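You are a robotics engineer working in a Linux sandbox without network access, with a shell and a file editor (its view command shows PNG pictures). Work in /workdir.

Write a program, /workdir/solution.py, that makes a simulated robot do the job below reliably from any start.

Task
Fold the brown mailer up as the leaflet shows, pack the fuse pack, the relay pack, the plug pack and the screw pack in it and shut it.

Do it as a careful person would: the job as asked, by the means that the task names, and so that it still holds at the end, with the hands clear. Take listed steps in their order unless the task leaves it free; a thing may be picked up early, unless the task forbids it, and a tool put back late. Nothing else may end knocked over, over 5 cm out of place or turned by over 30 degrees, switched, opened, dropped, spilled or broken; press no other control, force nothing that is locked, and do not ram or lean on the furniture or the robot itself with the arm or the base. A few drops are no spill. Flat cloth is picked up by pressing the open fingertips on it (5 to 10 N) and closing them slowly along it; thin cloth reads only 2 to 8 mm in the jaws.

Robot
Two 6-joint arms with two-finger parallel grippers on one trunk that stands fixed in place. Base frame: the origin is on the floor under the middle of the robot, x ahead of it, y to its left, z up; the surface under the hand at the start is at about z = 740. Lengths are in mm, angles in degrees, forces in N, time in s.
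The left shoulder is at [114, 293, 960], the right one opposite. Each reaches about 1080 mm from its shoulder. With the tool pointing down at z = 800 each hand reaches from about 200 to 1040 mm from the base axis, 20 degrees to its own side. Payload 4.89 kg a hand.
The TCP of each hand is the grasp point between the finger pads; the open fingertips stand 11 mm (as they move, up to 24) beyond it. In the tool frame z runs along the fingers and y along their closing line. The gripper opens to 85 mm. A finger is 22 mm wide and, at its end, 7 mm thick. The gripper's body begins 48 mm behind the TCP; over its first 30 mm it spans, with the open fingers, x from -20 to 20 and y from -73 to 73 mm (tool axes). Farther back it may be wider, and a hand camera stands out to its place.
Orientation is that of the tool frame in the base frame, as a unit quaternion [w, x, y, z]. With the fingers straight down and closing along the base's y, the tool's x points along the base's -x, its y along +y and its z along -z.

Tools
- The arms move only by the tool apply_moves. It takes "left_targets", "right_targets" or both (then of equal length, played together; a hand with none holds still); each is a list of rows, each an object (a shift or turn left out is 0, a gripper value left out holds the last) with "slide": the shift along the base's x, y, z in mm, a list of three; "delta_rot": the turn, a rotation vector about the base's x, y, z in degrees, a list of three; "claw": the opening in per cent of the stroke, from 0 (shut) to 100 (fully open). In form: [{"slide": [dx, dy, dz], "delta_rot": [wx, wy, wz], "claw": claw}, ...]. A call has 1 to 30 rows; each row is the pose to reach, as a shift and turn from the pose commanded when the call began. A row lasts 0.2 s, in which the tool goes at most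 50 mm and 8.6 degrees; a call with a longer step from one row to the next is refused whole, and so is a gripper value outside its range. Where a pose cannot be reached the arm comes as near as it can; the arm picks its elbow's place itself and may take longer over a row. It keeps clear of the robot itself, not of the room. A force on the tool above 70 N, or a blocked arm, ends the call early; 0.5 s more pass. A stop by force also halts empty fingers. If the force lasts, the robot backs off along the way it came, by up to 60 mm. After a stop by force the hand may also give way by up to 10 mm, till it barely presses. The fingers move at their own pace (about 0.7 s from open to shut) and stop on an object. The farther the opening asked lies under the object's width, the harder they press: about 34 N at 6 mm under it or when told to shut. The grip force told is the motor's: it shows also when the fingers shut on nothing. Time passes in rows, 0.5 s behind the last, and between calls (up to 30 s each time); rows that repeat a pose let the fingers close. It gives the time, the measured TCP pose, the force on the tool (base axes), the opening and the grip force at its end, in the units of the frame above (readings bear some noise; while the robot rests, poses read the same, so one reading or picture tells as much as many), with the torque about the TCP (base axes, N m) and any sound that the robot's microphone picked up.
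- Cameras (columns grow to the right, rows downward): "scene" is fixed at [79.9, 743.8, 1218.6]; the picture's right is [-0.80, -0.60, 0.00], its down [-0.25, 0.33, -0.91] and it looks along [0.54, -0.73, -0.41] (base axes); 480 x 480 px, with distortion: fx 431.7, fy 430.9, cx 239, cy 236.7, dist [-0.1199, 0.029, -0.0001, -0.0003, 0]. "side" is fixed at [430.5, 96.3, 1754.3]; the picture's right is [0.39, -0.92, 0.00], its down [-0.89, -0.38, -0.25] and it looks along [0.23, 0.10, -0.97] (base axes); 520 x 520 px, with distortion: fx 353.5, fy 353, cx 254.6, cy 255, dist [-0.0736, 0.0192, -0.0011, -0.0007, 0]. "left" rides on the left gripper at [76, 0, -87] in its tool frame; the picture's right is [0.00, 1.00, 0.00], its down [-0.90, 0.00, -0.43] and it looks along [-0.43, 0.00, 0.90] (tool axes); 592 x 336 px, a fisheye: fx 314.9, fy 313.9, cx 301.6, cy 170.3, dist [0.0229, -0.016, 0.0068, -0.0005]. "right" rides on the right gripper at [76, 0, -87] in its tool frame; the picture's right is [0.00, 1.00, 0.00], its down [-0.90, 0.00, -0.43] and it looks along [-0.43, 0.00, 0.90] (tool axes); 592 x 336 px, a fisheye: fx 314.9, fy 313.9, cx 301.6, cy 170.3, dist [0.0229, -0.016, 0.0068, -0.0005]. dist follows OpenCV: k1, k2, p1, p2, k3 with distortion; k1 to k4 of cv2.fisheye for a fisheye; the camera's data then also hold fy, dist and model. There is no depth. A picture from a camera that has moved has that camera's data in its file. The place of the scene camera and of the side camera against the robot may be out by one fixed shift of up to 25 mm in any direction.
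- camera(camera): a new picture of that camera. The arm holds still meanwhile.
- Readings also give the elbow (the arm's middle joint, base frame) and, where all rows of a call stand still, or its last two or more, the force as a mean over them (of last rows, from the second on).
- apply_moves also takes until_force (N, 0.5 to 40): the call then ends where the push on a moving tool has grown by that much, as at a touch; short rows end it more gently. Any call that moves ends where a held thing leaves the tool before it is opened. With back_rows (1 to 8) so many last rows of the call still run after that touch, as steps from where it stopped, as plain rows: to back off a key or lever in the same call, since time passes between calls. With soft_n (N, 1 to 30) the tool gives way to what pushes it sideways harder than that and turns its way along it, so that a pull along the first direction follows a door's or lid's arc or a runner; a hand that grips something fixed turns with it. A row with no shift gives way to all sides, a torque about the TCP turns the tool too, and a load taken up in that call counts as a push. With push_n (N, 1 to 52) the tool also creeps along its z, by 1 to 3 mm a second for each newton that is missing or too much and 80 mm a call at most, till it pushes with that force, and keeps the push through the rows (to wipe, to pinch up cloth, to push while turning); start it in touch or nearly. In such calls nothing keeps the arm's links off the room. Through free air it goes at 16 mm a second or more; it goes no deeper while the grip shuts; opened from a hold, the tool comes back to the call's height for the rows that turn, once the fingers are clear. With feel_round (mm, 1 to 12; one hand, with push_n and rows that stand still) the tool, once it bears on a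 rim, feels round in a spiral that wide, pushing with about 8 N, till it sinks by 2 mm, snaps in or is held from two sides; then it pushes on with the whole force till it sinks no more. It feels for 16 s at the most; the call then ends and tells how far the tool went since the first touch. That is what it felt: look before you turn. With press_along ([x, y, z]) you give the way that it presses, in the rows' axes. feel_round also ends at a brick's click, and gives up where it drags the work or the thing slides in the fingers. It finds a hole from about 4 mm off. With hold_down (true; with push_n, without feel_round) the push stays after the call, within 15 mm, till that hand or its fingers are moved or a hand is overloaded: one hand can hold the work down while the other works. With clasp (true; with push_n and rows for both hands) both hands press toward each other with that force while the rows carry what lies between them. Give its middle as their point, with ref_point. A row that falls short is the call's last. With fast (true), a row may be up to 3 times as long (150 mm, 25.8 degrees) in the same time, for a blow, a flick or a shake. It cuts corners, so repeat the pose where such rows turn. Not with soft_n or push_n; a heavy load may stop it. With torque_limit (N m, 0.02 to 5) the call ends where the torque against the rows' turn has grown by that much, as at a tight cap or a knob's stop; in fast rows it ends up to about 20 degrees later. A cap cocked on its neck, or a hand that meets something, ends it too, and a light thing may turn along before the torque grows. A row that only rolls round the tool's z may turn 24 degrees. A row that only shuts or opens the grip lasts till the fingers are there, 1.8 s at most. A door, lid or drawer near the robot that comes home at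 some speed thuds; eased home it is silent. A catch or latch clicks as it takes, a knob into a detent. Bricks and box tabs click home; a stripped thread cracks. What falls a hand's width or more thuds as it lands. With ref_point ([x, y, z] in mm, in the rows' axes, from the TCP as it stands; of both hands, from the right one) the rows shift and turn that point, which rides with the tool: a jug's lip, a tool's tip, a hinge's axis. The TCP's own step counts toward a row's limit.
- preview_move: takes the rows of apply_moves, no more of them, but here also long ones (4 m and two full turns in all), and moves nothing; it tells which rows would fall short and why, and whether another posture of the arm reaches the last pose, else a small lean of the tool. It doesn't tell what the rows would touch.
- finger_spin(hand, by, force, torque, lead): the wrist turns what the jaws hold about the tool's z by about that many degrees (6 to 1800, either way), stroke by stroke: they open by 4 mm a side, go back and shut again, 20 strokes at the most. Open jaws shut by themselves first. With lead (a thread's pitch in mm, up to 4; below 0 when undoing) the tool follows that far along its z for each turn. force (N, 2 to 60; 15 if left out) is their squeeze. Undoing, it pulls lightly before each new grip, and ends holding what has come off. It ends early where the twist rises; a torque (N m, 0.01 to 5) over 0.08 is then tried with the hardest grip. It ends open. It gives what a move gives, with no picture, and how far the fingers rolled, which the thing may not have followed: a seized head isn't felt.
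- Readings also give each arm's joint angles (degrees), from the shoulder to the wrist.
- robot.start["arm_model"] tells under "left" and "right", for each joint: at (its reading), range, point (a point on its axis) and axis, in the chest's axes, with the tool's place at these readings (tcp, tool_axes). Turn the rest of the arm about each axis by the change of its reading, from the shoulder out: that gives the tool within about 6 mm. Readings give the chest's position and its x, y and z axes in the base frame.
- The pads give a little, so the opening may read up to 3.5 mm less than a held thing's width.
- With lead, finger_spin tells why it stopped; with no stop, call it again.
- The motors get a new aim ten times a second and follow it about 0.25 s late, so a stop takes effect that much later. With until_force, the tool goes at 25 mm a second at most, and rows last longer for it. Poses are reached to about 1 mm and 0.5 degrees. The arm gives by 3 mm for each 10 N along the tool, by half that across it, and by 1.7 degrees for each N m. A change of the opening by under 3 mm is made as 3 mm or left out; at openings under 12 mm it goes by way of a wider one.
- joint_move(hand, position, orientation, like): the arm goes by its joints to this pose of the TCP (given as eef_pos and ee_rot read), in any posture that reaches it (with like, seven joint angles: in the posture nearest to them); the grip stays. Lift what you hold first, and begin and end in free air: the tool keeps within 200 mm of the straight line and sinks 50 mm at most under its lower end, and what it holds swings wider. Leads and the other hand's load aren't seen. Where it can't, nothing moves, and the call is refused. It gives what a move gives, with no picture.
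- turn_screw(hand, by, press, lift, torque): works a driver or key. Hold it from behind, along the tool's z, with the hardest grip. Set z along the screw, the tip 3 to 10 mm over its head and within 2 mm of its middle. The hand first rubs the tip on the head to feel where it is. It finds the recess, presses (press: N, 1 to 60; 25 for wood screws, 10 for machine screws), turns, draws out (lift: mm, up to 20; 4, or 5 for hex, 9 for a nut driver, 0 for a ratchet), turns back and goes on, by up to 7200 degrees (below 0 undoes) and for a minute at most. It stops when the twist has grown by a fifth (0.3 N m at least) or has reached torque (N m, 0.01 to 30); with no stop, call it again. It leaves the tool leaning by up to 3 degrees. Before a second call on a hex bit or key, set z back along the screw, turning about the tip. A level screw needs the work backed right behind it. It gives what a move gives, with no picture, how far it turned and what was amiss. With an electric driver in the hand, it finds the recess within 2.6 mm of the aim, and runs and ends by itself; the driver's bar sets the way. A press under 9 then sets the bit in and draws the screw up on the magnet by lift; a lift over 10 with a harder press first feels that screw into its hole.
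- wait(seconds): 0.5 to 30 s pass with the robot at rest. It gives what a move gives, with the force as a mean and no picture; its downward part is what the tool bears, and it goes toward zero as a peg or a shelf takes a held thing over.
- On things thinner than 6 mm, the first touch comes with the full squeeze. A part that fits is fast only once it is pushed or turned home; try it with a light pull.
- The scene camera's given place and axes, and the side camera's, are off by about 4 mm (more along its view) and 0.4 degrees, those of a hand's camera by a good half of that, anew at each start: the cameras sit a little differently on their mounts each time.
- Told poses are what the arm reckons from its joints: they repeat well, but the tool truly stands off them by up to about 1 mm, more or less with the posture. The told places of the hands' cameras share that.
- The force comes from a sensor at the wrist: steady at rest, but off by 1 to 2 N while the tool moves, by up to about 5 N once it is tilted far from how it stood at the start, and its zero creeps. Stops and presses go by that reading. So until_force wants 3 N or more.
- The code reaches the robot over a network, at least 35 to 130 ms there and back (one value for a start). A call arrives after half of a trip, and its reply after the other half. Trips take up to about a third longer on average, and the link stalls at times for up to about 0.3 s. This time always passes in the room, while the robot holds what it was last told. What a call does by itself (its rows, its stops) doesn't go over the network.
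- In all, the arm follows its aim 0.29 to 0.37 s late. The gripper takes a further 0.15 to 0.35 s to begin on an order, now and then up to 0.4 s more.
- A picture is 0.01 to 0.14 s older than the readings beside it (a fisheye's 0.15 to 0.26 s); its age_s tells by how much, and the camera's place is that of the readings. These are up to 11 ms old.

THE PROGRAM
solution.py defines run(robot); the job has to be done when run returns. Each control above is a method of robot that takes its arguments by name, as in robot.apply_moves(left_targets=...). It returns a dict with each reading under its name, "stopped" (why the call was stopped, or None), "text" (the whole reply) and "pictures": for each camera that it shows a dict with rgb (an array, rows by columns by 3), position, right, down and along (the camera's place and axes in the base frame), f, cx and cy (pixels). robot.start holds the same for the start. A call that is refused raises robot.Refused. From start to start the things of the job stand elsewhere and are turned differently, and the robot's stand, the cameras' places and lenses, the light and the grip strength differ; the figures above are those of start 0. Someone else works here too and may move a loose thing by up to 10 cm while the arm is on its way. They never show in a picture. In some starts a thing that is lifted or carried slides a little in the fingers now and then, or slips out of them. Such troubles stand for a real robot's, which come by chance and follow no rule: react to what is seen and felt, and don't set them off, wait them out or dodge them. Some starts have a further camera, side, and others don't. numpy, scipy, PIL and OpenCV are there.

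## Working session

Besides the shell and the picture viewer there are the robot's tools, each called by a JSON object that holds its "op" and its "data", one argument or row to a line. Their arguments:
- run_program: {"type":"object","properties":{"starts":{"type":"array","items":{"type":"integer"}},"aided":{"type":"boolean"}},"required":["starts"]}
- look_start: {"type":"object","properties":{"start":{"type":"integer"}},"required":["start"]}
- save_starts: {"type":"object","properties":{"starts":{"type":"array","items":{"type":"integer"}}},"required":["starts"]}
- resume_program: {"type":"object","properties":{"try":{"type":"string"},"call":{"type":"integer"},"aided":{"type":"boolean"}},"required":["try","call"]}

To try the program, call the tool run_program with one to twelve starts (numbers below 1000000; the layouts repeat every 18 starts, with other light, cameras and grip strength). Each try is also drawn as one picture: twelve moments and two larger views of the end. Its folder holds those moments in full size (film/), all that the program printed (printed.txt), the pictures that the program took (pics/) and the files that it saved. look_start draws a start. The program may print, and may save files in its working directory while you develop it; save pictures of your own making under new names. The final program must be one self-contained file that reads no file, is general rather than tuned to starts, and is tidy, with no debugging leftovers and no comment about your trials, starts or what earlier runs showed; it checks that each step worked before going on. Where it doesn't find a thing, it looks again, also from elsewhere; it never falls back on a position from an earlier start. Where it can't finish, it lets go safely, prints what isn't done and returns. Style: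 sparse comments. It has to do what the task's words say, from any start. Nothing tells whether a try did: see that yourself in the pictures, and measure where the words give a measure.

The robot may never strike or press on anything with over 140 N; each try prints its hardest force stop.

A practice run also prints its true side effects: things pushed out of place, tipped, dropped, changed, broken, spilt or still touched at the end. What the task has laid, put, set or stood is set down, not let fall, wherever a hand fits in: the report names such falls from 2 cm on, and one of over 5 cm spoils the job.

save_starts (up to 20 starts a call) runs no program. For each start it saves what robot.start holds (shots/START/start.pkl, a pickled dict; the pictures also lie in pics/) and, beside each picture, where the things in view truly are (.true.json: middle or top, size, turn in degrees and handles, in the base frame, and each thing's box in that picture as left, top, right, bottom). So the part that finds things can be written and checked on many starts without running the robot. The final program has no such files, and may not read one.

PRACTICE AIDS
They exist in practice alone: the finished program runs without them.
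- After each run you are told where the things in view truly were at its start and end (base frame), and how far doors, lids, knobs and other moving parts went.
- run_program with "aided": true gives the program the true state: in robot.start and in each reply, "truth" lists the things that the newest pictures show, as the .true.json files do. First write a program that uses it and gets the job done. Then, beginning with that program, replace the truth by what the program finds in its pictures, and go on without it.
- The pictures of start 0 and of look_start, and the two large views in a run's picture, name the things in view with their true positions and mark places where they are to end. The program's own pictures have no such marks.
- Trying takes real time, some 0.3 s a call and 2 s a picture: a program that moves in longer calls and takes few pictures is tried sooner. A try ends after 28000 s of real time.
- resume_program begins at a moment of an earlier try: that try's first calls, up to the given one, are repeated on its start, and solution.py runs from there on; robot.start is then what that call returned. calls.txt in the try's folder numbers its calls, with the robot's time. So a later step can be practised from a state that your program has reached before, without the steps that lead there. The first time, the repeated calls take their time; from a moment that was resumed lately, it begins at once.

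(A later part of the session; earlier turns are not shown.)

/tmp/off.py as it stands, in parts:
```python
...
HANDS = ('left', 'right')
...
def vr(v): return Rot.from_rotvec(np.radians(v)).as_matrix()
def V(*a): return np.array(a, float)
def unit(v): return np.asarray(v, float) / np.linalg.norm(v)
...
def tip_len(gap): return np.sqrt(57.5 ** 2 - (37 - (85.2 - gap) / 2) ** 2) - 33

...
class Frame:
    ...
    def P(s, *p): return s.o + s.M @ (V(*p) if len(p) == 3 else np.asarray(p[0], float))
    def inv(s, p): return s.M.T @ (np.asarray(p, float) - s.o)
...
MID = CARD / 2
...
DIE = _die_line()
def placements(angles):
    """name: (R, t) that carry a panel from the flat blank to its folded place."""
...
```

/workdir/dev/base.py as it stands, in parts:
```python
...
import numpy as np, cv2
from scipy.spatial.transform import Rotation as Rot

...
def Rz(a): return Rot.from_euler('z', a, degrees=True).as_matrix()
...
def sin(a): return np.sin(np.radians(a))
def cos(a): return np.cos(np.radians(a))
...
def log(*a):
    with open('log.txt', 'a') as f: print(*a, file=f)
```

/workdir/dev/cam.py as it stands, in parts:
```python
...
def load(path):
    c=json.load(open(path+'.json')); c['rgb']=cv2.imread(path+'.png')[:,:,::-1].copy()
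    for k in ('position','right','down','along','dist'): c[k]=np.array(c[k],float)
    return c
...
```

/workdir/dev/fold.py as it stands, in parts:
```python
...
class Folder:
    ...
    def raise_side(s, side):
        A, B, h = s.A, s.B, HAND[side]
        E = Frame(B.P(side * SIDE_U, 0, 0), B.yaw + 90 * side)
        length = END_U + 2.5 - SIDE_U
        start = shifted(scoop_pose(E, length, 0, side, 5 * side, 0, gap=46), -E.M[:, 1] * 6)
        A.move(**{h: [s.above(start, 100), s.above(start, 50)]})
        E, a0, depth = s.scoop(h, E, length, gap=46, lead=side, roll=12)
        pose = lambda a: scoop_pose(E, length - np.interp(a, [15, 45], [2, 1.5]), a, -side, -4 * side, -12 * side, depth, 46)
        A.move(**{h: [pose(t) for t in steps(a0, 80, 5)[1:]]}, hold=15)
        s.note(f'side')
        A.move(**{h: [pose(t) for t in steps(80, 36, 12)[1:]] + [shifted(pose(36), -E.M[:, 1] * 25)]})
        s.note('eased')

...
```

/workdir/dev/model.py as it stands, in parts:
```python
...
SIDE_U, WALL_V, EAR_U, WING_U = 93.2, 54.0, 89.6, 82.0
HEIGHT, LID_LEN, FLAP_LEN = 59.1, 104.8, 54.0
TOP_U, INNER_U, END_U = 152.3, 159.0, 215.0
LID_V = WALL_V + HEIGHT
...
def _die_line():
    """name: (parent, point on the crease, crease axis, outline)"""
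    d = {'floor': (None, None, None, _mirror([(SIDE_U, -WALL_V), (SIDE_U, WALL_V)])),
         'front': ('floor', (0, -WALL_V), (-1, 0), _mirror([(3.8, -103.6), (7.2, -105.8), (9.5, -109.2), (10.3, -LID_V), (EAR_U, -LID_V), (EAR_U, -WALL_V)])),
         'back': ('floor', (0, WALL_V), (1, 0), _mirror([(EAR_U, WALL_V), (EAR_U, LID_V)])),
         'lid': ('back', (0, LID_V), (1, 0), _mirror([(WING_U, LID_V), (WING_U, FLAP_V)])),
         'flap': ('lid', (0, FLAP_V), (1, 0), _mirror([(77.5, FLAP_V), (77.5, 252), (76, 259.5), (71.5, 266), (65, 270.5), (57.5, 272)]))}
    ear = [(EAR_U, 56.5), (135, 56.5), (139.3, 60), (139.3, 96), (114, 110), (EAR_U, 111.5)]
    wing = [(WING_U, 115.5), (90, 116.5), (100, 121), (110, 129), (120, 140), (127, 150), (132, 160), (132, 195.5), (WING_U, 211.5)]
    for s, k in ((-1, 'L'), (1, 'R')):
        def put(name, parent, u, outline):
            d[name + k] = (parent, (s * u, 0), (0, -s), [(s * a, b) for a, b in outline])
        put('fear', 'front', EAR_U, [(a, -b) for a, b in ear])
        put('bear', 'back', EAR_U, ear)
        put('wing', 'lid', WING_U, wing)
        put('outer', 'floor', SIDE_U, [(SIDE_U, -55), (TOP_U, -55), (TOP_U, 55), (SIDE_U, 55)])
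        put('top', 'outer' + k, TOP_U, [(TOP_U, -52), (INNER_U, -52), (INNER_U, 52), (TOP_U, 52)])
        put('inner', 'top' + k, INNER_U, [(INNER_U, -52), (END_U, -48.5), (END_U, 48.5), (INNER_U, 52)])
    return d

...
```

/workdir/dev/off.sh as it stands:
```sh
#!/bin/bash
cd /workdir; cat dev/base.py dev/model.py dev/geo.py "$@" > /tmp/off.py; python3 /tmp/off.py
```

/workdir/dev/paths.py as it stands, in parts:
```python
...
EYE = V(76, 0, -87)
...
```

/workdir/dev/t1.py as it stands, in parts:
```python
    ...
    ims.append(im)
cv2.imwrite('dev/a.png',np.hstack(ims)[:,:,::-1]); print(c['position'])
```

```bash
cd /workdir; cat > dev/see.py <<'E'

def gripper_parts(gap):
    t, h = tip_len(gap), gap / 2
    box = lambda xs, ys, zs: [(x, y, z) for x in xs for y in ys for z in zs]
    parts = []
    for f in (-1, 1):
        parts.append(box((-11, 11), (f * h, f * (h + 13)), (t - 45, t)))
        parts.append(box((-20, 20), (f * h, f * (h + 32)), (t - 40, t - 58)) + box((-20, 20), (0, f * 70), (-62, -86)))
    return [np.array(p, float) for p in parts + [box((-55, 45), (-45, 45), (-75, -300)), box((40, 100), (-15, 15), (-80, -120))]]

class View:
    """One picture of a hand camera. fix: the camera's true shift and turn on its mount."""

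    def __init__(s, pic, hand, grippers, fix):
        s.hand, s.pic, s.fix = hand, pic, fix
        s.place = np.array(pic['position'], float)
        s.axes = np.column_stack([pic['right'], pic['down'], pic['along']]).astype(float)
        rgb = cv2.GaussianBlur(np.asarray(pic['rgb'], np.float32), (0, 0), .6)
        s.size = rgb.shape[:2]
        s.hue, s.sat, s.val = cv2.split(cv2.cvtColor(rgb / 255, cv2.COLOR_RGB2HSV))
        s.warm = (rgb[..., 0] - rgb[..., 2]) / (rgb.sum(-1) + 30)
        s.rgb = rgb
        s.card = (s.warm > .04) & (s.hue > 18) & (s.hue < 70) & (s.val > .15)
        hidden = np.zeros(s.size, np.uint8)
        for h, (p, R, gap) in grippers.items():
            for part in gripper_parts(gap)[:4 if h == hand else None]:
                part = ((part[:, None] * 3 + part) / 4).reshape(-1, 3) @ R.T + p
                part = part[(part - s.place) @ s.axes[:, 2] > 5]
                if len(part) > 2:
                    cv2.fillConvexPoly(hidden, cv2.convexHull(s.project(part).round().astype(np.int32)), 1)
        s.seen = cv2.dilate(hidden, np.ones((11, 11), np.uint8)) == 0

    def pose(s):
        return s.place + s.axes @ s.fix[:3], s.axes @ vr(s.fix[3:])

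    def project(s, points):
        place, axes = s.pose()
        x, y, z = np.moveaxis((points - place) @ axes, -1, 0)
        r = np.hypot(x, y) + 1e-9
        t = np.minimum(np.arctan2(r, z), 1.5)
        k = t * np.polyval([*s.pic['dist'][3::-1], 1], t * t) / r
        return np.stack([x * k * s.pic['f'] + s.pic['cx'], y * k * s.pic['fy'] + s.pic['cy']], -1)

    def on_plane(s, pixels, z):
        K = np.array([[s.pic['f'], 0, s.pic['cx']], [0, s.pic['fy'], s.pic['cy']], [0, 0, 1.]])
        flat = cv2.fisheye.undistortPoints(np.asarray(pixels, float).reshape(-1, 1, 2), K, np.array(s.pic['dist'][:4], float))[:, 0]
        place, axes = s.pose()
        rays = np.c_[flat, np.ones(len(flat))] @ axes.T
        return place + rays * ((z - place[2]) / np.minimum(rays[:, 2], -1e-3))[:, None]

    def sample(s, image, pixels, outside=0):
        at = np.asarray(pixels, np.float32)
        return cv2.remap(image.astype(np.float32), at[..., 0], at[..., 1], cv2.INTER_LINEAR, borderValue=outside)

def _rims():
    out = {}
    for name, (*_, outline) in DIE.items():
        points, ways = [], []
        for a, b in zip(np.array(outline, float), np.roll(outline, -1, 0)):
            n = int(np.ceil(np.linalg.norm(b - a) / 5))
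            points += [V(*(a + (b - a) * (k + .5) / n), MID) for k in range(n)]
            ways += [V(*unit(b - a), 0)] * n
        out[name] = np.array(points), np.array(ways)
    return out

RIMS = _rims()
RIM_ENDS = np.cumsum([len(p) for p, _ in RIMS.values()])[:-1]

def rim(B, angles):
    """Points along all panel edges in the base frame, with the edges' directions and the panels' normals."""
    parts = [(RIMS[n][0] @ R.T + t, RIMS[n][1] @ R.T, np.tile(R[:, 2], (len(RIMS[n][0]), 1))) for n, (R, t) in placements(angles).items()]
    points, ways, normals = (np.vstack(x) @ B.M.T for x in zip(*parts))
    return points + B.o, ways, normals

def silhouette(size, points, normals, project):
    mask = np.zeros(size, np.uint8)
    for face in (-MID, 0, MID):
        for outline in np.split(np.round(project(points + face * normals) * 8).astype(np.int32), RIM_ENDS):
            cv2.fillPoly(mask, [outline], 1, shift=3)
    return mask

def search_mailer(views, B, angles, yaws, cell=5):
    """The place and yaw at which the mailer's shadow on the table best matches the card that is seen."""
    xs, ys, half = np.arange(-100, 1500, cell), np.arange(-900, 900, cell), 400 // cell
    grid = np.stack([*np.meshgrid(xs, ys), np.full((len(ys), len(xs)), B.o[2])], -1)
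    evidence = [v.sample((v.card * 2. - 1) * v.seen, v.project(grid)) for v in views]
    best = (-np.inf, B)
    for yaw in yaws:
        points, _, normals = rim(Frame(B.o, yaw), angles)
        score = 0
        for v, seen in zip(views, evidence):
            eye = v.pose()[0]
            shadow = lambda P: (eye + (P - eye) * ((eye[2] - B.o[2]) / np.maximum(eye[2] - P[:, 2:], 40)) - B.o)[:, :2] / cell + half
            shape = silhouette((2 * half + 1,) * 2, points, normals, shadow)
            score = score + cv2.matchTemplate(seen, 2. * shape.astype(np.float32) - cv2.dilate(shape, np.ones((7, 7), np.uint8)), cv2.TM_CCORR)
        j, i = np.unravel_index(score.argmax(), score.shape)
        if score[j, i] > best[0]:
            best = (score[j, i], Frame((xs[i + half], ys[j + half], B.o[2]), yaw))
    return best[1]

def mismatch(views, B, angles):
    """The share of the mailer's expected area in which the pictures disagree."""
    points, _, normals = rim(B, angles)
    wrong = area = 0
    for v in views:
        shape = silhouette(v.size, points, normals, v.project) > 0
        wrong += np.count_nonzero(shape & ~v.card & v.seen) - np.count_nonzero(shape & v.card & v.seen)
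        area += np.count_nonzero(v.card & v.seen)
    return 1 + wrong / max(area, 1)

def edge_matches(v, B, angles, reach):
    """Rim points on the silhouette, each with its face, its outward direction and the edge seen nearest to it."""
    points, ways, normals = rim(B, angles)
    shape = silhouette(v.size, points, normals, v.project)
    mid = v.project(points)
    way = v.project(points + ways) - mid
    long = np.linalg.norm(way, axis=1)
    across = way[:, ::-1] * (1, -1) / (long[:, None] + 1e-9)
    index = np.tile(np.arange(len(points)), 2)
    across = np.vstack([across, -across])
    face = MID * np.sign(((v.project(points + normals) - mid)[index] * across).sum(1))
    start = v.project(points[index] + face[:, None] * normals[index])
    line = lambda ts: start[:, None] + across[:, None] * np.asarray(ts)[:, None]
    keep = (v.sample(shape, line([2, 4, 7])) < .5).all(1) & (v.sample(shape, line([-.7]))[:, 0] > .5) & (long[index] > .15)
    keep &= (v.sample(v.seen, line([-4, 0, 4])) > .9).all(1)
    index, across, face, start = index[keep], across[keep], face[keep], start[keep]
    if not len(index):
        return index, face, across, start, 0
    ts = np.arange(-reach - 3, reach + 3.1, .5)
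    warm, card = v.sample(v.warm, line(ts)), v.sample(v.card, line(ts))
    drop = np.where((card[:, :-12] > .5) & (card[:, 12:] < .5), warm[:, 3:-9] - warm[:, 9:-3], 0)
    k = (drop * (1 - .4 * abs(ts[6:-6]) / reach)).argmax(1)
    rows = np.arange(len(k))[:, None]
    near = k[:, None] + np.arange(13)
    fall = np.maximum(-np.diff(warm[rows, near], axis=1), 0) ** 2
    shift = (fall * (ts[near][:, 1:] - .25)).sum(1) / (fall.sum(1) + 1e-12)
    found = drop[rows[:, 0], k] > .03
    return index[found], face[found], across[found], (start + across * shift[:, None])[found], len(index)

def fit_mailer(views, B, angles, free=(), calibrate=False, slack=6):
    """Refine the mailer's place, the free angles and, if asked, the camera mounts on the silhouette's edges.
    Returns the frame, the angles, the share of the silhouette that fits and the place's spread in mm."""
    fixes = list({v.hand: v.fix for v in views}.values()) if calibrate else []
    x = np.r_[B.o[:2], B.yaw, 0, [angles.get(n, 0) for n in free], np.ravel(fixes)]
    prior = np.r_[x[:4 + len(free)], np.zeros(6 * len(fixes))]
    sigma = np.r_[slack, slack, slack / 2, .4, [8] * len(free), [2.5, 2.5, 2.5, .25, .25, .25] * len(fixes)]
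    def state(x):
        for k, fix in enumerate(fixes):
            fix[:] = x[4 + len(free) + 6 * k:][:6]
        return Frame((*x[:2], B.o[2]), x[2]), {**angles, **dict(zip(free, x[4:]))}
    for reach in (16, 12, 8, 5, 3, 3):
        matches = [edge_matches(v, *state(x), reach) for v in views]
        def misses(x):
            points, _, normals = rim(*state(x))
            return np.concatenate([((v.project(points[i] + face[:, None] * normals[i]) - at) * across).sum(1) + x[3]
                                   for v, (i, face, across, at, _) in zip(views, matches)])
        r = misses(x)
        J = np.column_stack([(misses(x + d) - r) / .05 for d in np.eye(len(x)) * .05])
        move = np.zeros(len(x))
        for _ in range(4):
            weight = .3 / (1 + ((r + J @ move) / (reach / 4)) ** 2) ** 2
            H = J.T @ (J * weight[:, None]) + np.diag(sigma ** -2)
            move = -np.linalg.solve(H, J.T @ (weight * r) + (x - prior) / sigma ** 2)
        x = x + move
    r = misses(x)
    spread = np.sqrt(np.diag(np.linalg.inv(H)))
    share = np.count_nonzero(abs(r) < 1.5) / max(1, sum(m[4] for m in matches))
    INFO.update(r=r, x=x, spread=spread, matches=matches)
    return *state(x), share, np.linalg.norm(spread[:3] * (1, 1, 2))
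INFO = {}
E
cat > dev/tv.py <<'E'
import json, glob, time
def loadpic(path):
    c = json.load(open(path + '.json')); c['rgb'] = cv2.imread(path + '.png')[:, :, ::-1].copy(); return c
CAMAX = np.array([[0, 1, 0], [-.9026, 0, -.4305], [-.4305, 0, .9026]]).T
def hand_of(c):
    R = np.column_stack([c['right'], c['down'], c['along']]) @ CAMAX.T
    return np.array(c['position']) - R @ EYE, R
def things(n):
    T = {}
    for f in glob.glob(f'/workdir/shots/{n}/pics/*.true.json'):
        for t in json.load(open(f))['things']: T[t['name']] = t
    return T
def survey_views(n, fix):
    out = []
    for f in sorted(glob.glob(f'/workdir/runs/036_start{n}/pics/*_[lr]*.png'))[2:]:
        c = loadpic(f[:-4]); h = f[:-4].split('_')[-1]
        out.append(View(c, h, {h: (*hand_of(c), 85)}, fix[h]))
    return out
def draw(v, B, angles, sc=1):
    im = cv2.resize(v.rgb.astype(np.uint8)[:, :, ::-1].copy(), None, fx=sc, fy=sc)
    im[cv2.resize((~v.seen).astype(np.uint8), None, fx=sc, fy=sc) > 0] //= 2
    for p in v.project(rim(B, angles)[0]): cv2.circle(im, tuple(((p + .5) * sc - .5).round().astype(int)), 0, (255, 0, 0), -1)
    i, face, across, at, _ = edge_matches(v, B, angles, 3)
    for p in at: cv2.circle(im, tuple(((p + .5) * sc - .5).round().astype(int)), 1, (0, 0, 255), -1)
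    return im
E
cat > dev/o4.py <<'E'
np.set_printoptions(precision=2)
for n in (0, 2, 9, 11, 12, 16):
    fix = {h: np.zeros(6) for h in HANDS}; vs = survey_views(n, fix); m = things(n)['brown mailer']
    t = time.time(); B = search_mailer(vs, Frame((650, 0, 740), 0), {}, range(-180, 180, 5)); t1 = time.time()
    B2, _, share, sp = fit_mailer(vs, B, {}, calibrate=True)
    print(n, B.o[:2], B.yaw, '->', B2.o[:2], round(B2.yaw, 2), 'true', m['centre'][:2], m['yaw'], 'share %.2f sp %.2f rms %.2f bias %.2f t %.1f %.1f' % (share, sp, 1.48 * np.median(abs(INFO['r'])), INFO['x'][3], t1 - t, time.time() - t1), fix['left'], fix['right'])
    if n == 12: cv2.imwrite('dev/a.png', draw(vs[5], B2, {}, 3))
E
dev/off.sh dev/paths.py dev/see.py dev/tv.py dev/o4.py
```

```text
0 [675. 165.] -160 -> [673.96 164.13] -157.9 true [673.0, 165.0] -158.0 share 0.94 sp 0.40 rms 0.40 bias 0.18 t 0.7 0.2 [ 2.28 -1.14 -3.13 -0.08  0.36 -0.21] [ 0.38  0.8   3.05 -0.1   0.19  0.25]
2 [700. 120.] 70 -> [700.86 124.6 ] 72.2 true [701.0, 125.0] 72.0 share 0.96 sp 0.43 rms 0.38 bias 0.23 t 0.7 0.2 [ 2.51 -0.34 -4.26 -0.05  0.17  0.07] [ 0.3   0.55 -2.33  0.06  0.08  0.01]
9 [560. 105.] -115 -> [561.27 102.71] -112.76 true [563.0, 103.0] -113.0 share 0.94 sp 0.43 rms 0.41 bias 0.32 t 0.7 0.2 [-0.39  1.52  0.83 -0.3   0.22 -0.09] [ 0.51 -2.35 -3.11  0.1   0.18  0.17]
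11 [495. -70.] -100 -> [495.25 -71.98] -97.92 true [496.0, -71.0] -98.0 share 0.94 sp 0.46 rms 0.59 bias 0.37 t 0.7 0.2 [ 0.31 -0.56 -1.37 -0.12  0.04 -0.4 ] [ 1.17 -0.87 -2.03 -0.18 -0.25 -0.02]
12 [820. -45.] 110 -> [822.42 -44.09] 108.08 true [821.0, -45.0] 108.0 share 0.83 sp 0.46 rms 0.55 bias 0.73 t 0.7 0.2 [ 1.88  0.57 -1.36 -0.05  0.13 -0.1 ] [ 0.65  0.14 -0.82 -0.25 -0.05 -0.14]
16 [810. -55.] 75 -> [812.43 -57.86] 73.69 true [812.0, -57.0] 74.0 share 0.94 sp 0.41 rms 0.51 bias 0.58 t 0.7 0.2 [ 1.03 -0.33 -1.17 -0.19  0.16 -0.14] [ 0.58 -2.28 -2.22 -0.25  0.09 -0.  ]
```

View /workdir/dev/a.png

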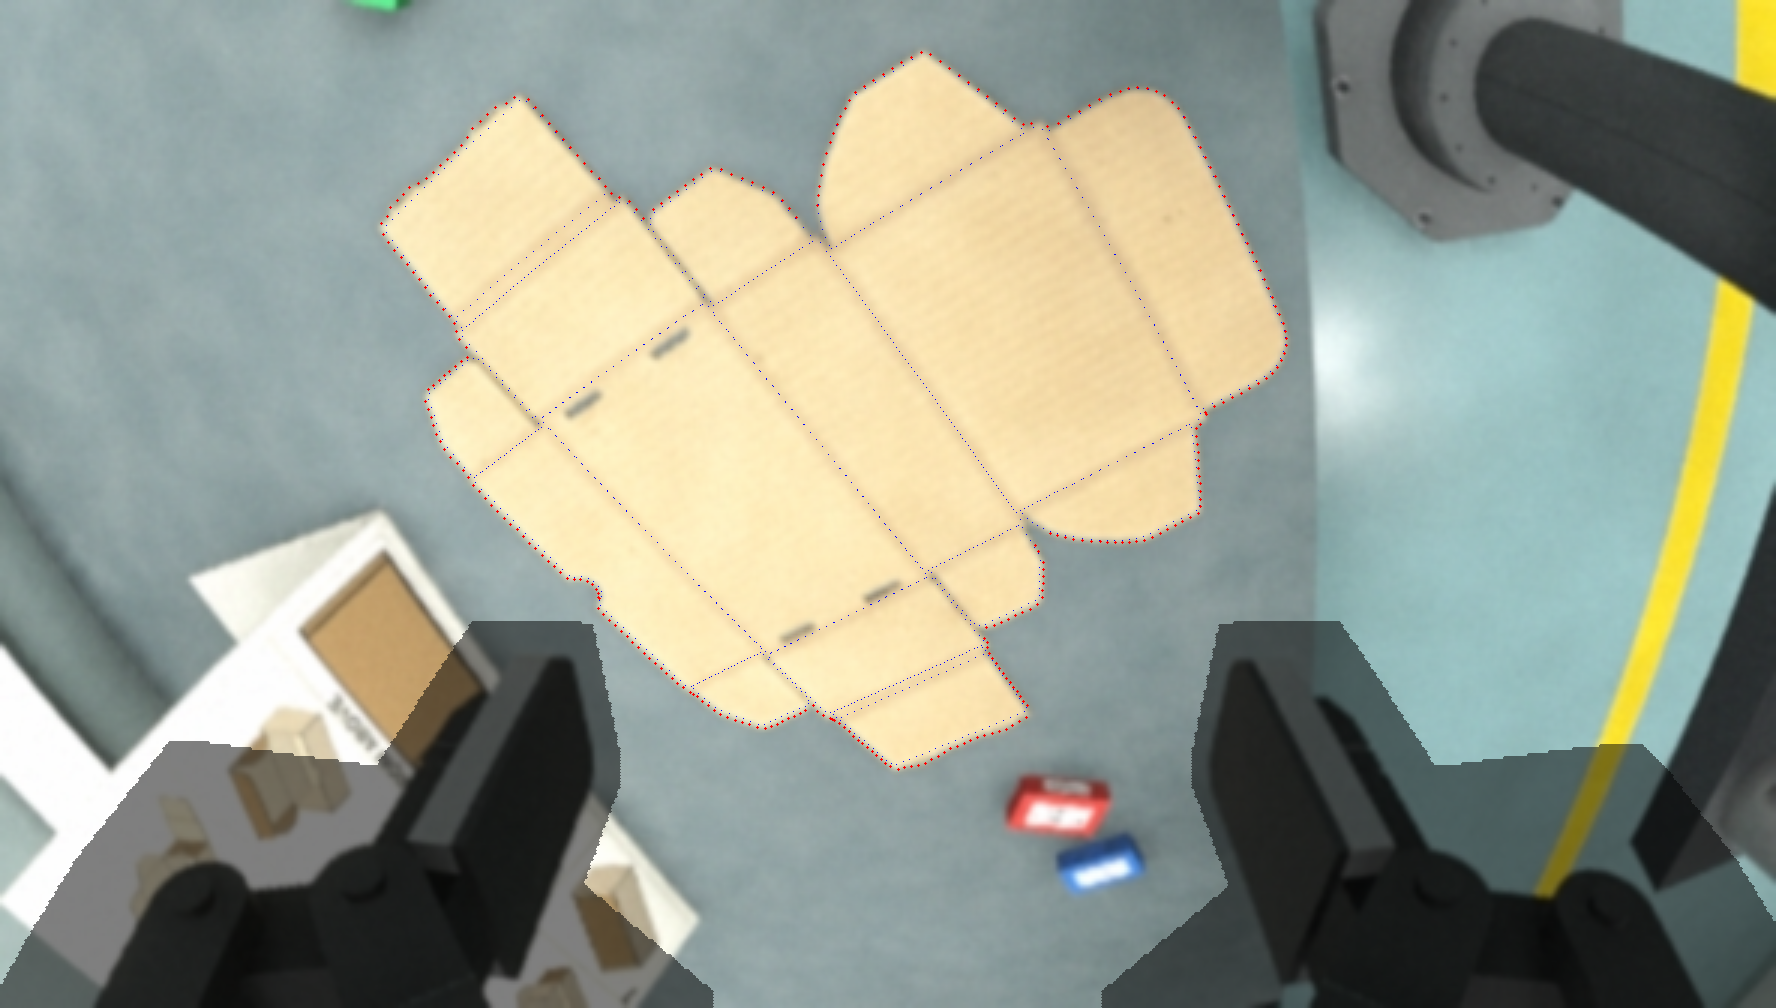

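```bash
cd /workdir; cat > dev/o4.py <<'E'
acc = {}
P0, W0, _ = rim(Frame((0, 0, 0), 0), {})
ims = []
for n in (0, 2, 9, 11, 12, 16):
    fix = {h: np.zeros(6) for h in HANDS}; vs = survey_views(n, fix); m = things(n)['brown mailer']
    B2, *_ = fit_mailer(vs, Frame((*m['centre'][:2], 740), m['yaw']), {}, calibrate=True)
    k = 0
    for v, (i, face, across, at, _) in zip(vs, INFO['matches']):
        r = INFO['r'][k:k + len(i)]; k += len(i)
        if not len(i): continue
        a = v.on_plane(at, 741.3); b = v.on_plane(at + across, 741.3); sc = np.linalg.norm(a - b, axis=1)
        for ii, rr, s_ in zip(i, r, sc):
            if s_ < 1.8: acc.setdefault(ii, []).append(-rr * s_)
    for v in vs[4:]:
        U, W = np.meshgrid(np.arange(-230, 230, .5), np.arange(280, -125, -.5))
        px = v.project(np.stack([U, W, 0 * U + 2.6], -1) @ B2.M.T + B2.o)
        ok = v.sample(v.seen, px) * (np.linalg.norm(px - (300, 150), axis=-1) < 190)
        ims.append((v.sample(v.warm, px) * ok, ok))
im = sum(a for a, b in ims) / (sum(b for a, b in ims) + 1e-6)
im = cv2.cvtColor(np.clip((im + .06) * 1100, 0, 255).astype(np.uint8), cv2.COLOR_GRAY2BGR)
im = cv2.resize(im, None, fx=1.5, fy=1.5)
to = lambda p: (int(round((p[0] + 230) * 3)), int(round((280 - p[1]) * 3)))
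for ii, p in enumerate(P0):
    cv2.circle(im, to(p), 1, (255, 0, 0), -1)
    if len(acc.get(ii, [])) > 4 and ii % 3 == 0: cv2.putText(im, '%.1f' % np.median(acc[ii]), to(p), 0, .42, (0, 0, 255), 1)
cv2.imwrite('dev/a.png', im)
E
dev/off.sh dev/paths.py dev/see.py dev/tv.py dev/o4.py
```

```text
(no output)
```

View /workdir/dev/a.png

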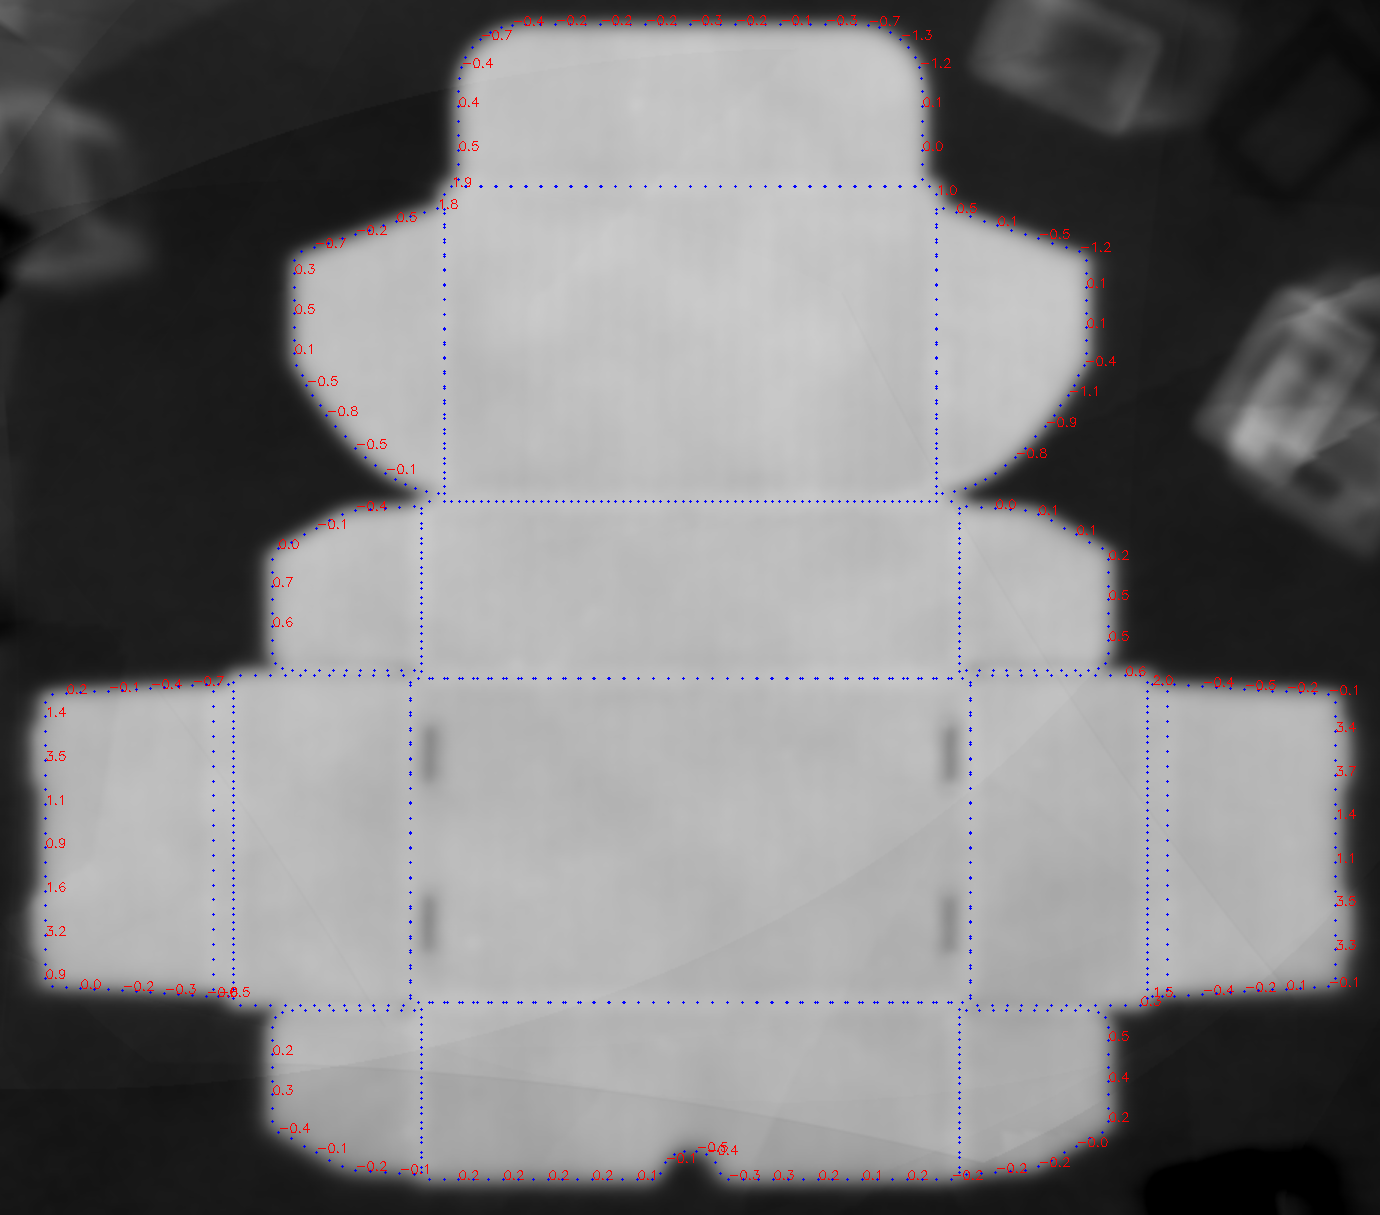

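```bash
cd /workdir; python - <<'E'
m=open('dev/model.py').read()
m=m.replace("TOP_U, INNER_U, END_U = 152.3, 159.0, 215.0","TOP_U, INNER_U, END_U, TAB_U = 152.5, 159.2, 216.3, 218.9")
m=m.replace("HEIGHT, LID_LEN","HEIGHT, LID_LEN")
m=m.replace("(100, 121), (110, 129), (120, 140), (127, 150), (132, 160), (132, 195.5)","(99.8, 121.5), (109.5, 129.6), (119.4, 140.5), (126.4, 150.3), (132, 161), (132, 195)")
m=m.replace("[(INNER_U, -52), (END_U, -48.5), (END_U, 48.5), (INNER_U, 52)])","[(u, -v) for u, v in inner] + inner[::-1])")
m=m.replace("    for s, k in ((-1, 'L'), (1, 'R')):","    inner = [(INNER_U, 51.6), (END_U, 48.5), (END_U, 38), (TAB_U, 37), (TAB_U, 20), (END_U, 19)]\n    for s, k in ((-1, 'L'), (1, 'R')):")
m=m.replace("(135, 56.5), (139.3, 60), (139.3, 96)","(135.3, 56.5), (139.7, 60), (139.7, 96)")
m+='''
PACK_HEIGHT = 17
# name: length, width, range of hue
PACKS = {'fuse': (60, 40, (-20, 16)), 'relay': (56, 36, (202, 235)), 'plug': (58, 38, (110, 158)), 'screw': (52, 34, (44, 70))}
'''
open('dev/model.py','w').write(m)
f=open('dev/fold.py').read()
f=f.replace("length = END_U + 2.5 - SIDE_U","length = TAB_U - 1 - SIDE_U")
open('dev/fold.py','w').write(f)
s=open('dev/see.py').read()
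s=s.replace("INFO = {}\n","""
class Pack:
    \"\"\"A pack as seen: middle, yaw of its longer level side, and its size along that, across it and upward.\"\"\"

    def __init__(s, name, place, yaw, size, miss):
        s.name, s.place, s.yaw, s.size, s.miss = name, place, yaw, size, miss

def pack_blobs(v, name, mailer):
    low, high = PACKS[name][2]
    mask = ((v.hue - low) % 360 < high - low) & (v.sat > .3) & (v.val > .12)
    if name == 'screw':
        card = (mailer > 0) & v.card & v.seen
        usual = np.median(v.warm[card]) if card.any() else .13
        mask &= (cv2.dilate(mailer, np.ones((9, 9), np.uint8)) == 0) | (v.warm > usual + .07) & (v.hue > 46)
    mask = cv2.morphologyEx(mask.astype(np.uint8), cv2.MORPH_CLOSE, np.ones((5, 5), np.uint8))
    for contour in cv2.findContours(mask, cv2.RETR_EXTERNAL, cv2.CHAIN_APPROX_NONE)[0]:
        hull = cv2.convexHull(contour)
        whole = v.sample(v.seen, contour.transpose(1, 0, 2) + .01).mean() > .97 and (contour > 0).all()
        if cv2.contourArea(hull) > 120 and whole:
            yield hull[:, 0].astype(float)

def find_pack(views, name, B, angles, levels=(0,)):
    \"\"\"The best match of a block, lying on any face at one of the levels, with a patch of the pack's colour.\"\"\"
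    length, width, _ = PACKS[name]
    ways = np.array([(cos(a), sin(a)) for a in range(0, 360, 10)])
    cube = np.array([(x, y, z) for x in (-.5, .5) for y in (-.5, .5) for z in (-.5, .5)])
    lies = {(length, width, PACK_HEIGHT): 1, (length, PACK_HEIGHT, width): 1.6, (width, PACK_HEIGHT, length): 1.8}
    points, _, normals = rim(B, angles)
    best = None
    for v in views:
        for hull in pack_blobs(v, name, silhouette(v.size, points, normals, v.project)):
            extent = (hull @ ways.T).max(0) + .3
            for level in levels:
                flat = v.on_plane(hull, B.o[2] + level + PACK_HEIGHT / 2)
                middle, sides, turn = cv2.minAreaRect(flat[:, :2].astype(np.float32))
                if not (35 < max(sides) < 130 and 250 < middle[0] < 1150 and abs(middle[1]) < 750):
                    continue
                pixel = np.linalg.norm(flat.mean(0) - v.place) / v.pic['f']
                for size, doubt in lies.items():
                    z = B.o[2] + level + size[2] / 2
                    misses = lambda x: (v.project(cube * size @ Rz(x[2]).T + V(*x[:2], z)) @ ways.T).max(0) - extent + x[3]
                    fit = min((least_squares(misses, [*middle, turn + t, 0], bounds=([-np.inf] * 3 + [-1.2], [np.inf] * 3 + [1.2]), max_nfev=15) for t in (0, 90)), key=lambda f: f.cost)
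                    miss = (np.sqrt(np.mean(fit.fun ** 2)) + .3) * pixel * doubt
                    if miss < 3.5 and (best is None or miss < best.miss):
                        best = Pack(name, V(*fit.x[:2], z), fit.x[2], size, miss)
    return best

def find_limits(views, B):
    \"\"\"The x of the table's front edge and of the leaflet's foot, each None if it is not seen.\"\"\"
    cell = 4
    xs, ys = np.arange(200, 1300, cell), np.arange(-480, 480, cell)
    grid = np.stack([*np.meshgrid(xs, ys), np.full((len(ys), len(xs)), B.o[2])], -1)
    points, _, normals = rim(B, {})
    steps, feet = [], []
    for v in views:
        pixels = v.project(grid)
        mailer = cv2.dilate(silhouette(v.size, points, normals, v.project), np.ones((11, 11), np.uint8)) > 0
        free = v.sample(v.seen & ~mailer, pixels) > .9
        colour = np.log(v.sample(v.rgb, pixels) + 20)
        step = np.linalg.norm(colour[:, 4:] - colour[:, :-4], axis=-1) + 2 * abs(np.diff(colour[:, 4:] - colour[:, :-4], axis=-1)).sum(-1)
        steps.append(np.where(free[:, 4:] & free[:, :-4], step, np.nan))
        table = np.median(v.val[v.seen & ~mailer])
        white = (v.sample((v.val > min(.92, table * 1.3)) & (v.sat < .17), pixels) > .5) & free & (xs > B.P(0, 80, 0)[0])
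        joined = cv2.morphologyEx(white.astype(np.uint8), cv2.MORPH_CLOSE, np.ones((5, 5), np.uint8))
        feet += [xs[x] for x, _, w, h, area in cv2.connectedComponentsWithStats(joined)[2][1:] if h * cell > 120 and area * cell ** 2 > 5000]
    steps = np.vstack(steps)
    strength = [np.median(c[c >= 0]) if np.count_nonzero(c >= 0) > 80 and x < B.P(0, 55, 0)[0] else 0 for x, c in zip(xs[2:], steps.T)]
    INFO.update(strength=np.array(strength), feet=feet)
    return xs[2 + np.argmax(strength)] if max(strength) > .15 else None, min(feet, default=None)
INFO = {}
""")
open('dev/see.py','w').write(s)
b=open('dev/base.py').read()
b=b.replace("from scipy.spatial.transform","from scipy.optimize import least_squares\nfrom scipy.spatial.transform")
open('dev/base.py','w').write(b)
E
cat > dev/o4.py <<'E'
np.set_printoptions(precision=1)
for n in (0, 2, 9, 11, 12, 16):
    fix = {h: np.zeros(6) for h in HANDS}; vs = survey_views(n, fix); T = things(n); m = T['brown mailer']
    B, _, share, sp = fit_mailer(vs, Frame((*m['centre'][:2], 740), m['yaw']), {}, calibrate=True)
    t = time.time(); s = f"{n} {B.o[:2] - m['centre'][:2]} sh{share:.2f} b{INFO['x'][3]:.2f} z{fix['left'][2]:.1f},{fix['right'][2]:.1f}"
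    for name in PACKS:
        p = find_pack(vs, name, B, {}); q = T[name + ' pack']
        s += f" | {name} " + (f"{p.place[:2] - q['centre'][:2]} {(p.yaw - q['yaw'] + 90) % 180 - 90:.0f} h{p.size[2]} m{p.miss:.1f}" if p else 'none')
    t = time.time() - t; lim = find_limits(vs, B); st = INFO['strength']; k = st.argmax(); rest = np.r_[st[:k - 4], st[k + 5:]].max()
    print(s, f't{t:.1f}', lim, f'{st.max():.2f}/{rest:.2f}', sorted(map(int, INFO['feet'])))
E
dev/off.sh dev/paths.py dev/see.py dev/tv.py dev/o4.py
```

```text
0 [ 1. -1.] sh0.99 b0.26 z-3.4,3.0 | fuse [-0.5 -0.3] 0 h17 m1.1 | relay [ 0.5 -1. ] -1 h17 m1.2 | plug [0.6 1. ] 0 h17 m0.9 | screw [0.3 1.2] 0 h17 m1.0 t0.4 (np.int64(208), np.int64(896)) 2.59/2.59 [896, 900, 904, 904, 968, 968]
2 [-0.1 -0.4] sh0.99 b0.28 z-4.7,-2.9 | fuse [0.4 0.4] -0 h17 m1.0 | relay [ 0.8 -0.7] 0 h17 m1.1 | plug [-1.3  0.3] 0 h17 m0.8 | screw [0.8 2. ] 0 h17 m1.3 t0.4 (np.int64(236), np.int64(928)) 3.53/2.25 [928, 956, 968, 972]
9 [-1.8  0. ] sh0.99 b0.45 z-0.2,-3.8 | fuse [-1.5  0.9] 1 h17 m0.9 | relay [-0.6  0.8] -0 h17 m1.0 | plug [2.1 0.3] 0 h17 m1.1 | screw [-0.5 -0.5] -0 h17 m1.1 t0.4 (np.int64(216), np.int64(876)) 2.25/2.25 [876, 876, 876, 884, 900, 900]
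11 [-0.7 -0.8] sh0.95 b0.39 z-1.5,-2.1 | fuse [-2.2  0.5] 1 h17 m1.2 | relay [-0.3 -1.9] 1 h17 m0.9 | plug [ 0.3 -0.9] 0 h17 m1.1 | screw [ 0.5 -0.2] 1 h17 m0.9 t0.4 (np.int64(216), np.int64(892)) 2.38/2.38 [892, 896, 896, 896, 908, 912]
12 [1.5 0.2] sh0.91 b0.82 z-1.5,-1.2 | fuse [-0.4  0.4] 1 h17 m1.1 | relay [-1.7  1.5] 0 h17 m1.0 | plug [ 1.5 -3.6] 2 h17 m1.2 | screw [ 0.5 -1.1] -1 h17 m1.0 t0.4 (np.int64(236), np.int64(1012)) 3.72/2.10 [1012, 1012, 1016, 1016, 1024, 1024]
16 [ 0.6 -0.5] sh0.99 b0.67 z-1.4,-2.7 | fuse [-0.  -0.4] 0 h17 m1.0 | relay [ 1.8 -0. ] 1 h17 m0.8 | plug [ 0.3 -0.9] -2 h17 m1.2 | screw [-0.2 -1.3] -1 h17 m1.1 t0.4 (np.int64(220), np.int64(936)) 3.29/3.29 [936, 936, 936, 940, 988, 1000]
```

```bash
cd /workdir; python - <<'E'
s=open('dev/see.py').read()
s=s.replace("""    return xs[2 + np.argmax(strength)] if max(strength) > .15 else None, min(feet, default=None)""","""    edges = [k for k in range(3, len(strength) - 3) if strength[k] > .14 and strength[k] == max(strength[k - 3:k + 4])]
    return xs[2 + edges[-1]] if edges else None, min(feet, default=None)""")
open('dev/see.py','w').write(s)
E
cat > dev/o4.py <<'E'
out = []
for n in (0, 2, 9, 11, 12, 16):
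    fix = {h: np.zeros(6) for h in HANDS}; vs = survey_views(n, fix); T = things(n); m = T['brown mailer']
    B = Frame((*m['centre'][:2], 740), m['yaw']); e, f = find_limits(vs, B); st = INFO['strength']; k = (e - 208) // 4
    print(n, e, f, f - e, st[k].round(2), st[k + 5:].max().round(2))
    X, Y = np.meshgrid(np.arange(300, 1150, 2), np.arange(750, -750, -2.), indexing='ij'); G = np.stack([X, Y, 0 * X + 740], -1)[::-1]
    ims = np.array([np.where(v.sample(v.seen, v.project(G))[..., None] > .9, v.sample(v.rgb, v.project(G)), np.nan) for v in vs])
    im = np.nan_to_num(np.nanmedian(ims, 0)).astype(np.uint8)[:, :, ::-1].copy()
    for x in (e, f): im[(1149 - x) // 2, ::4] = (0, 0, 255)
    out.append(im)
cv2.imwrite('dev/a.png', np.vstack([np.hstack(out[k:k + 2]) for k in (0, 2, 4)]))
E
dev/off.sh dev/paths.py dev/see.py dev/tv.py dev/o4.py 2>&1 | grep -v Warn
```

```text
  im = np.nan_to_num(np.nanmedian(ims, 0)).astype(np.uint8)[:, :, ::-1].copy()
0 432 896 464 0.62 0.08
2 536 924 388 0.68 0.1
9 380 868 488 0.6 0.12
11 384 892 508 0.62 0.11
12 532 1012 480 0.63 0.09
16 480 932 452 0.64 0.07
```

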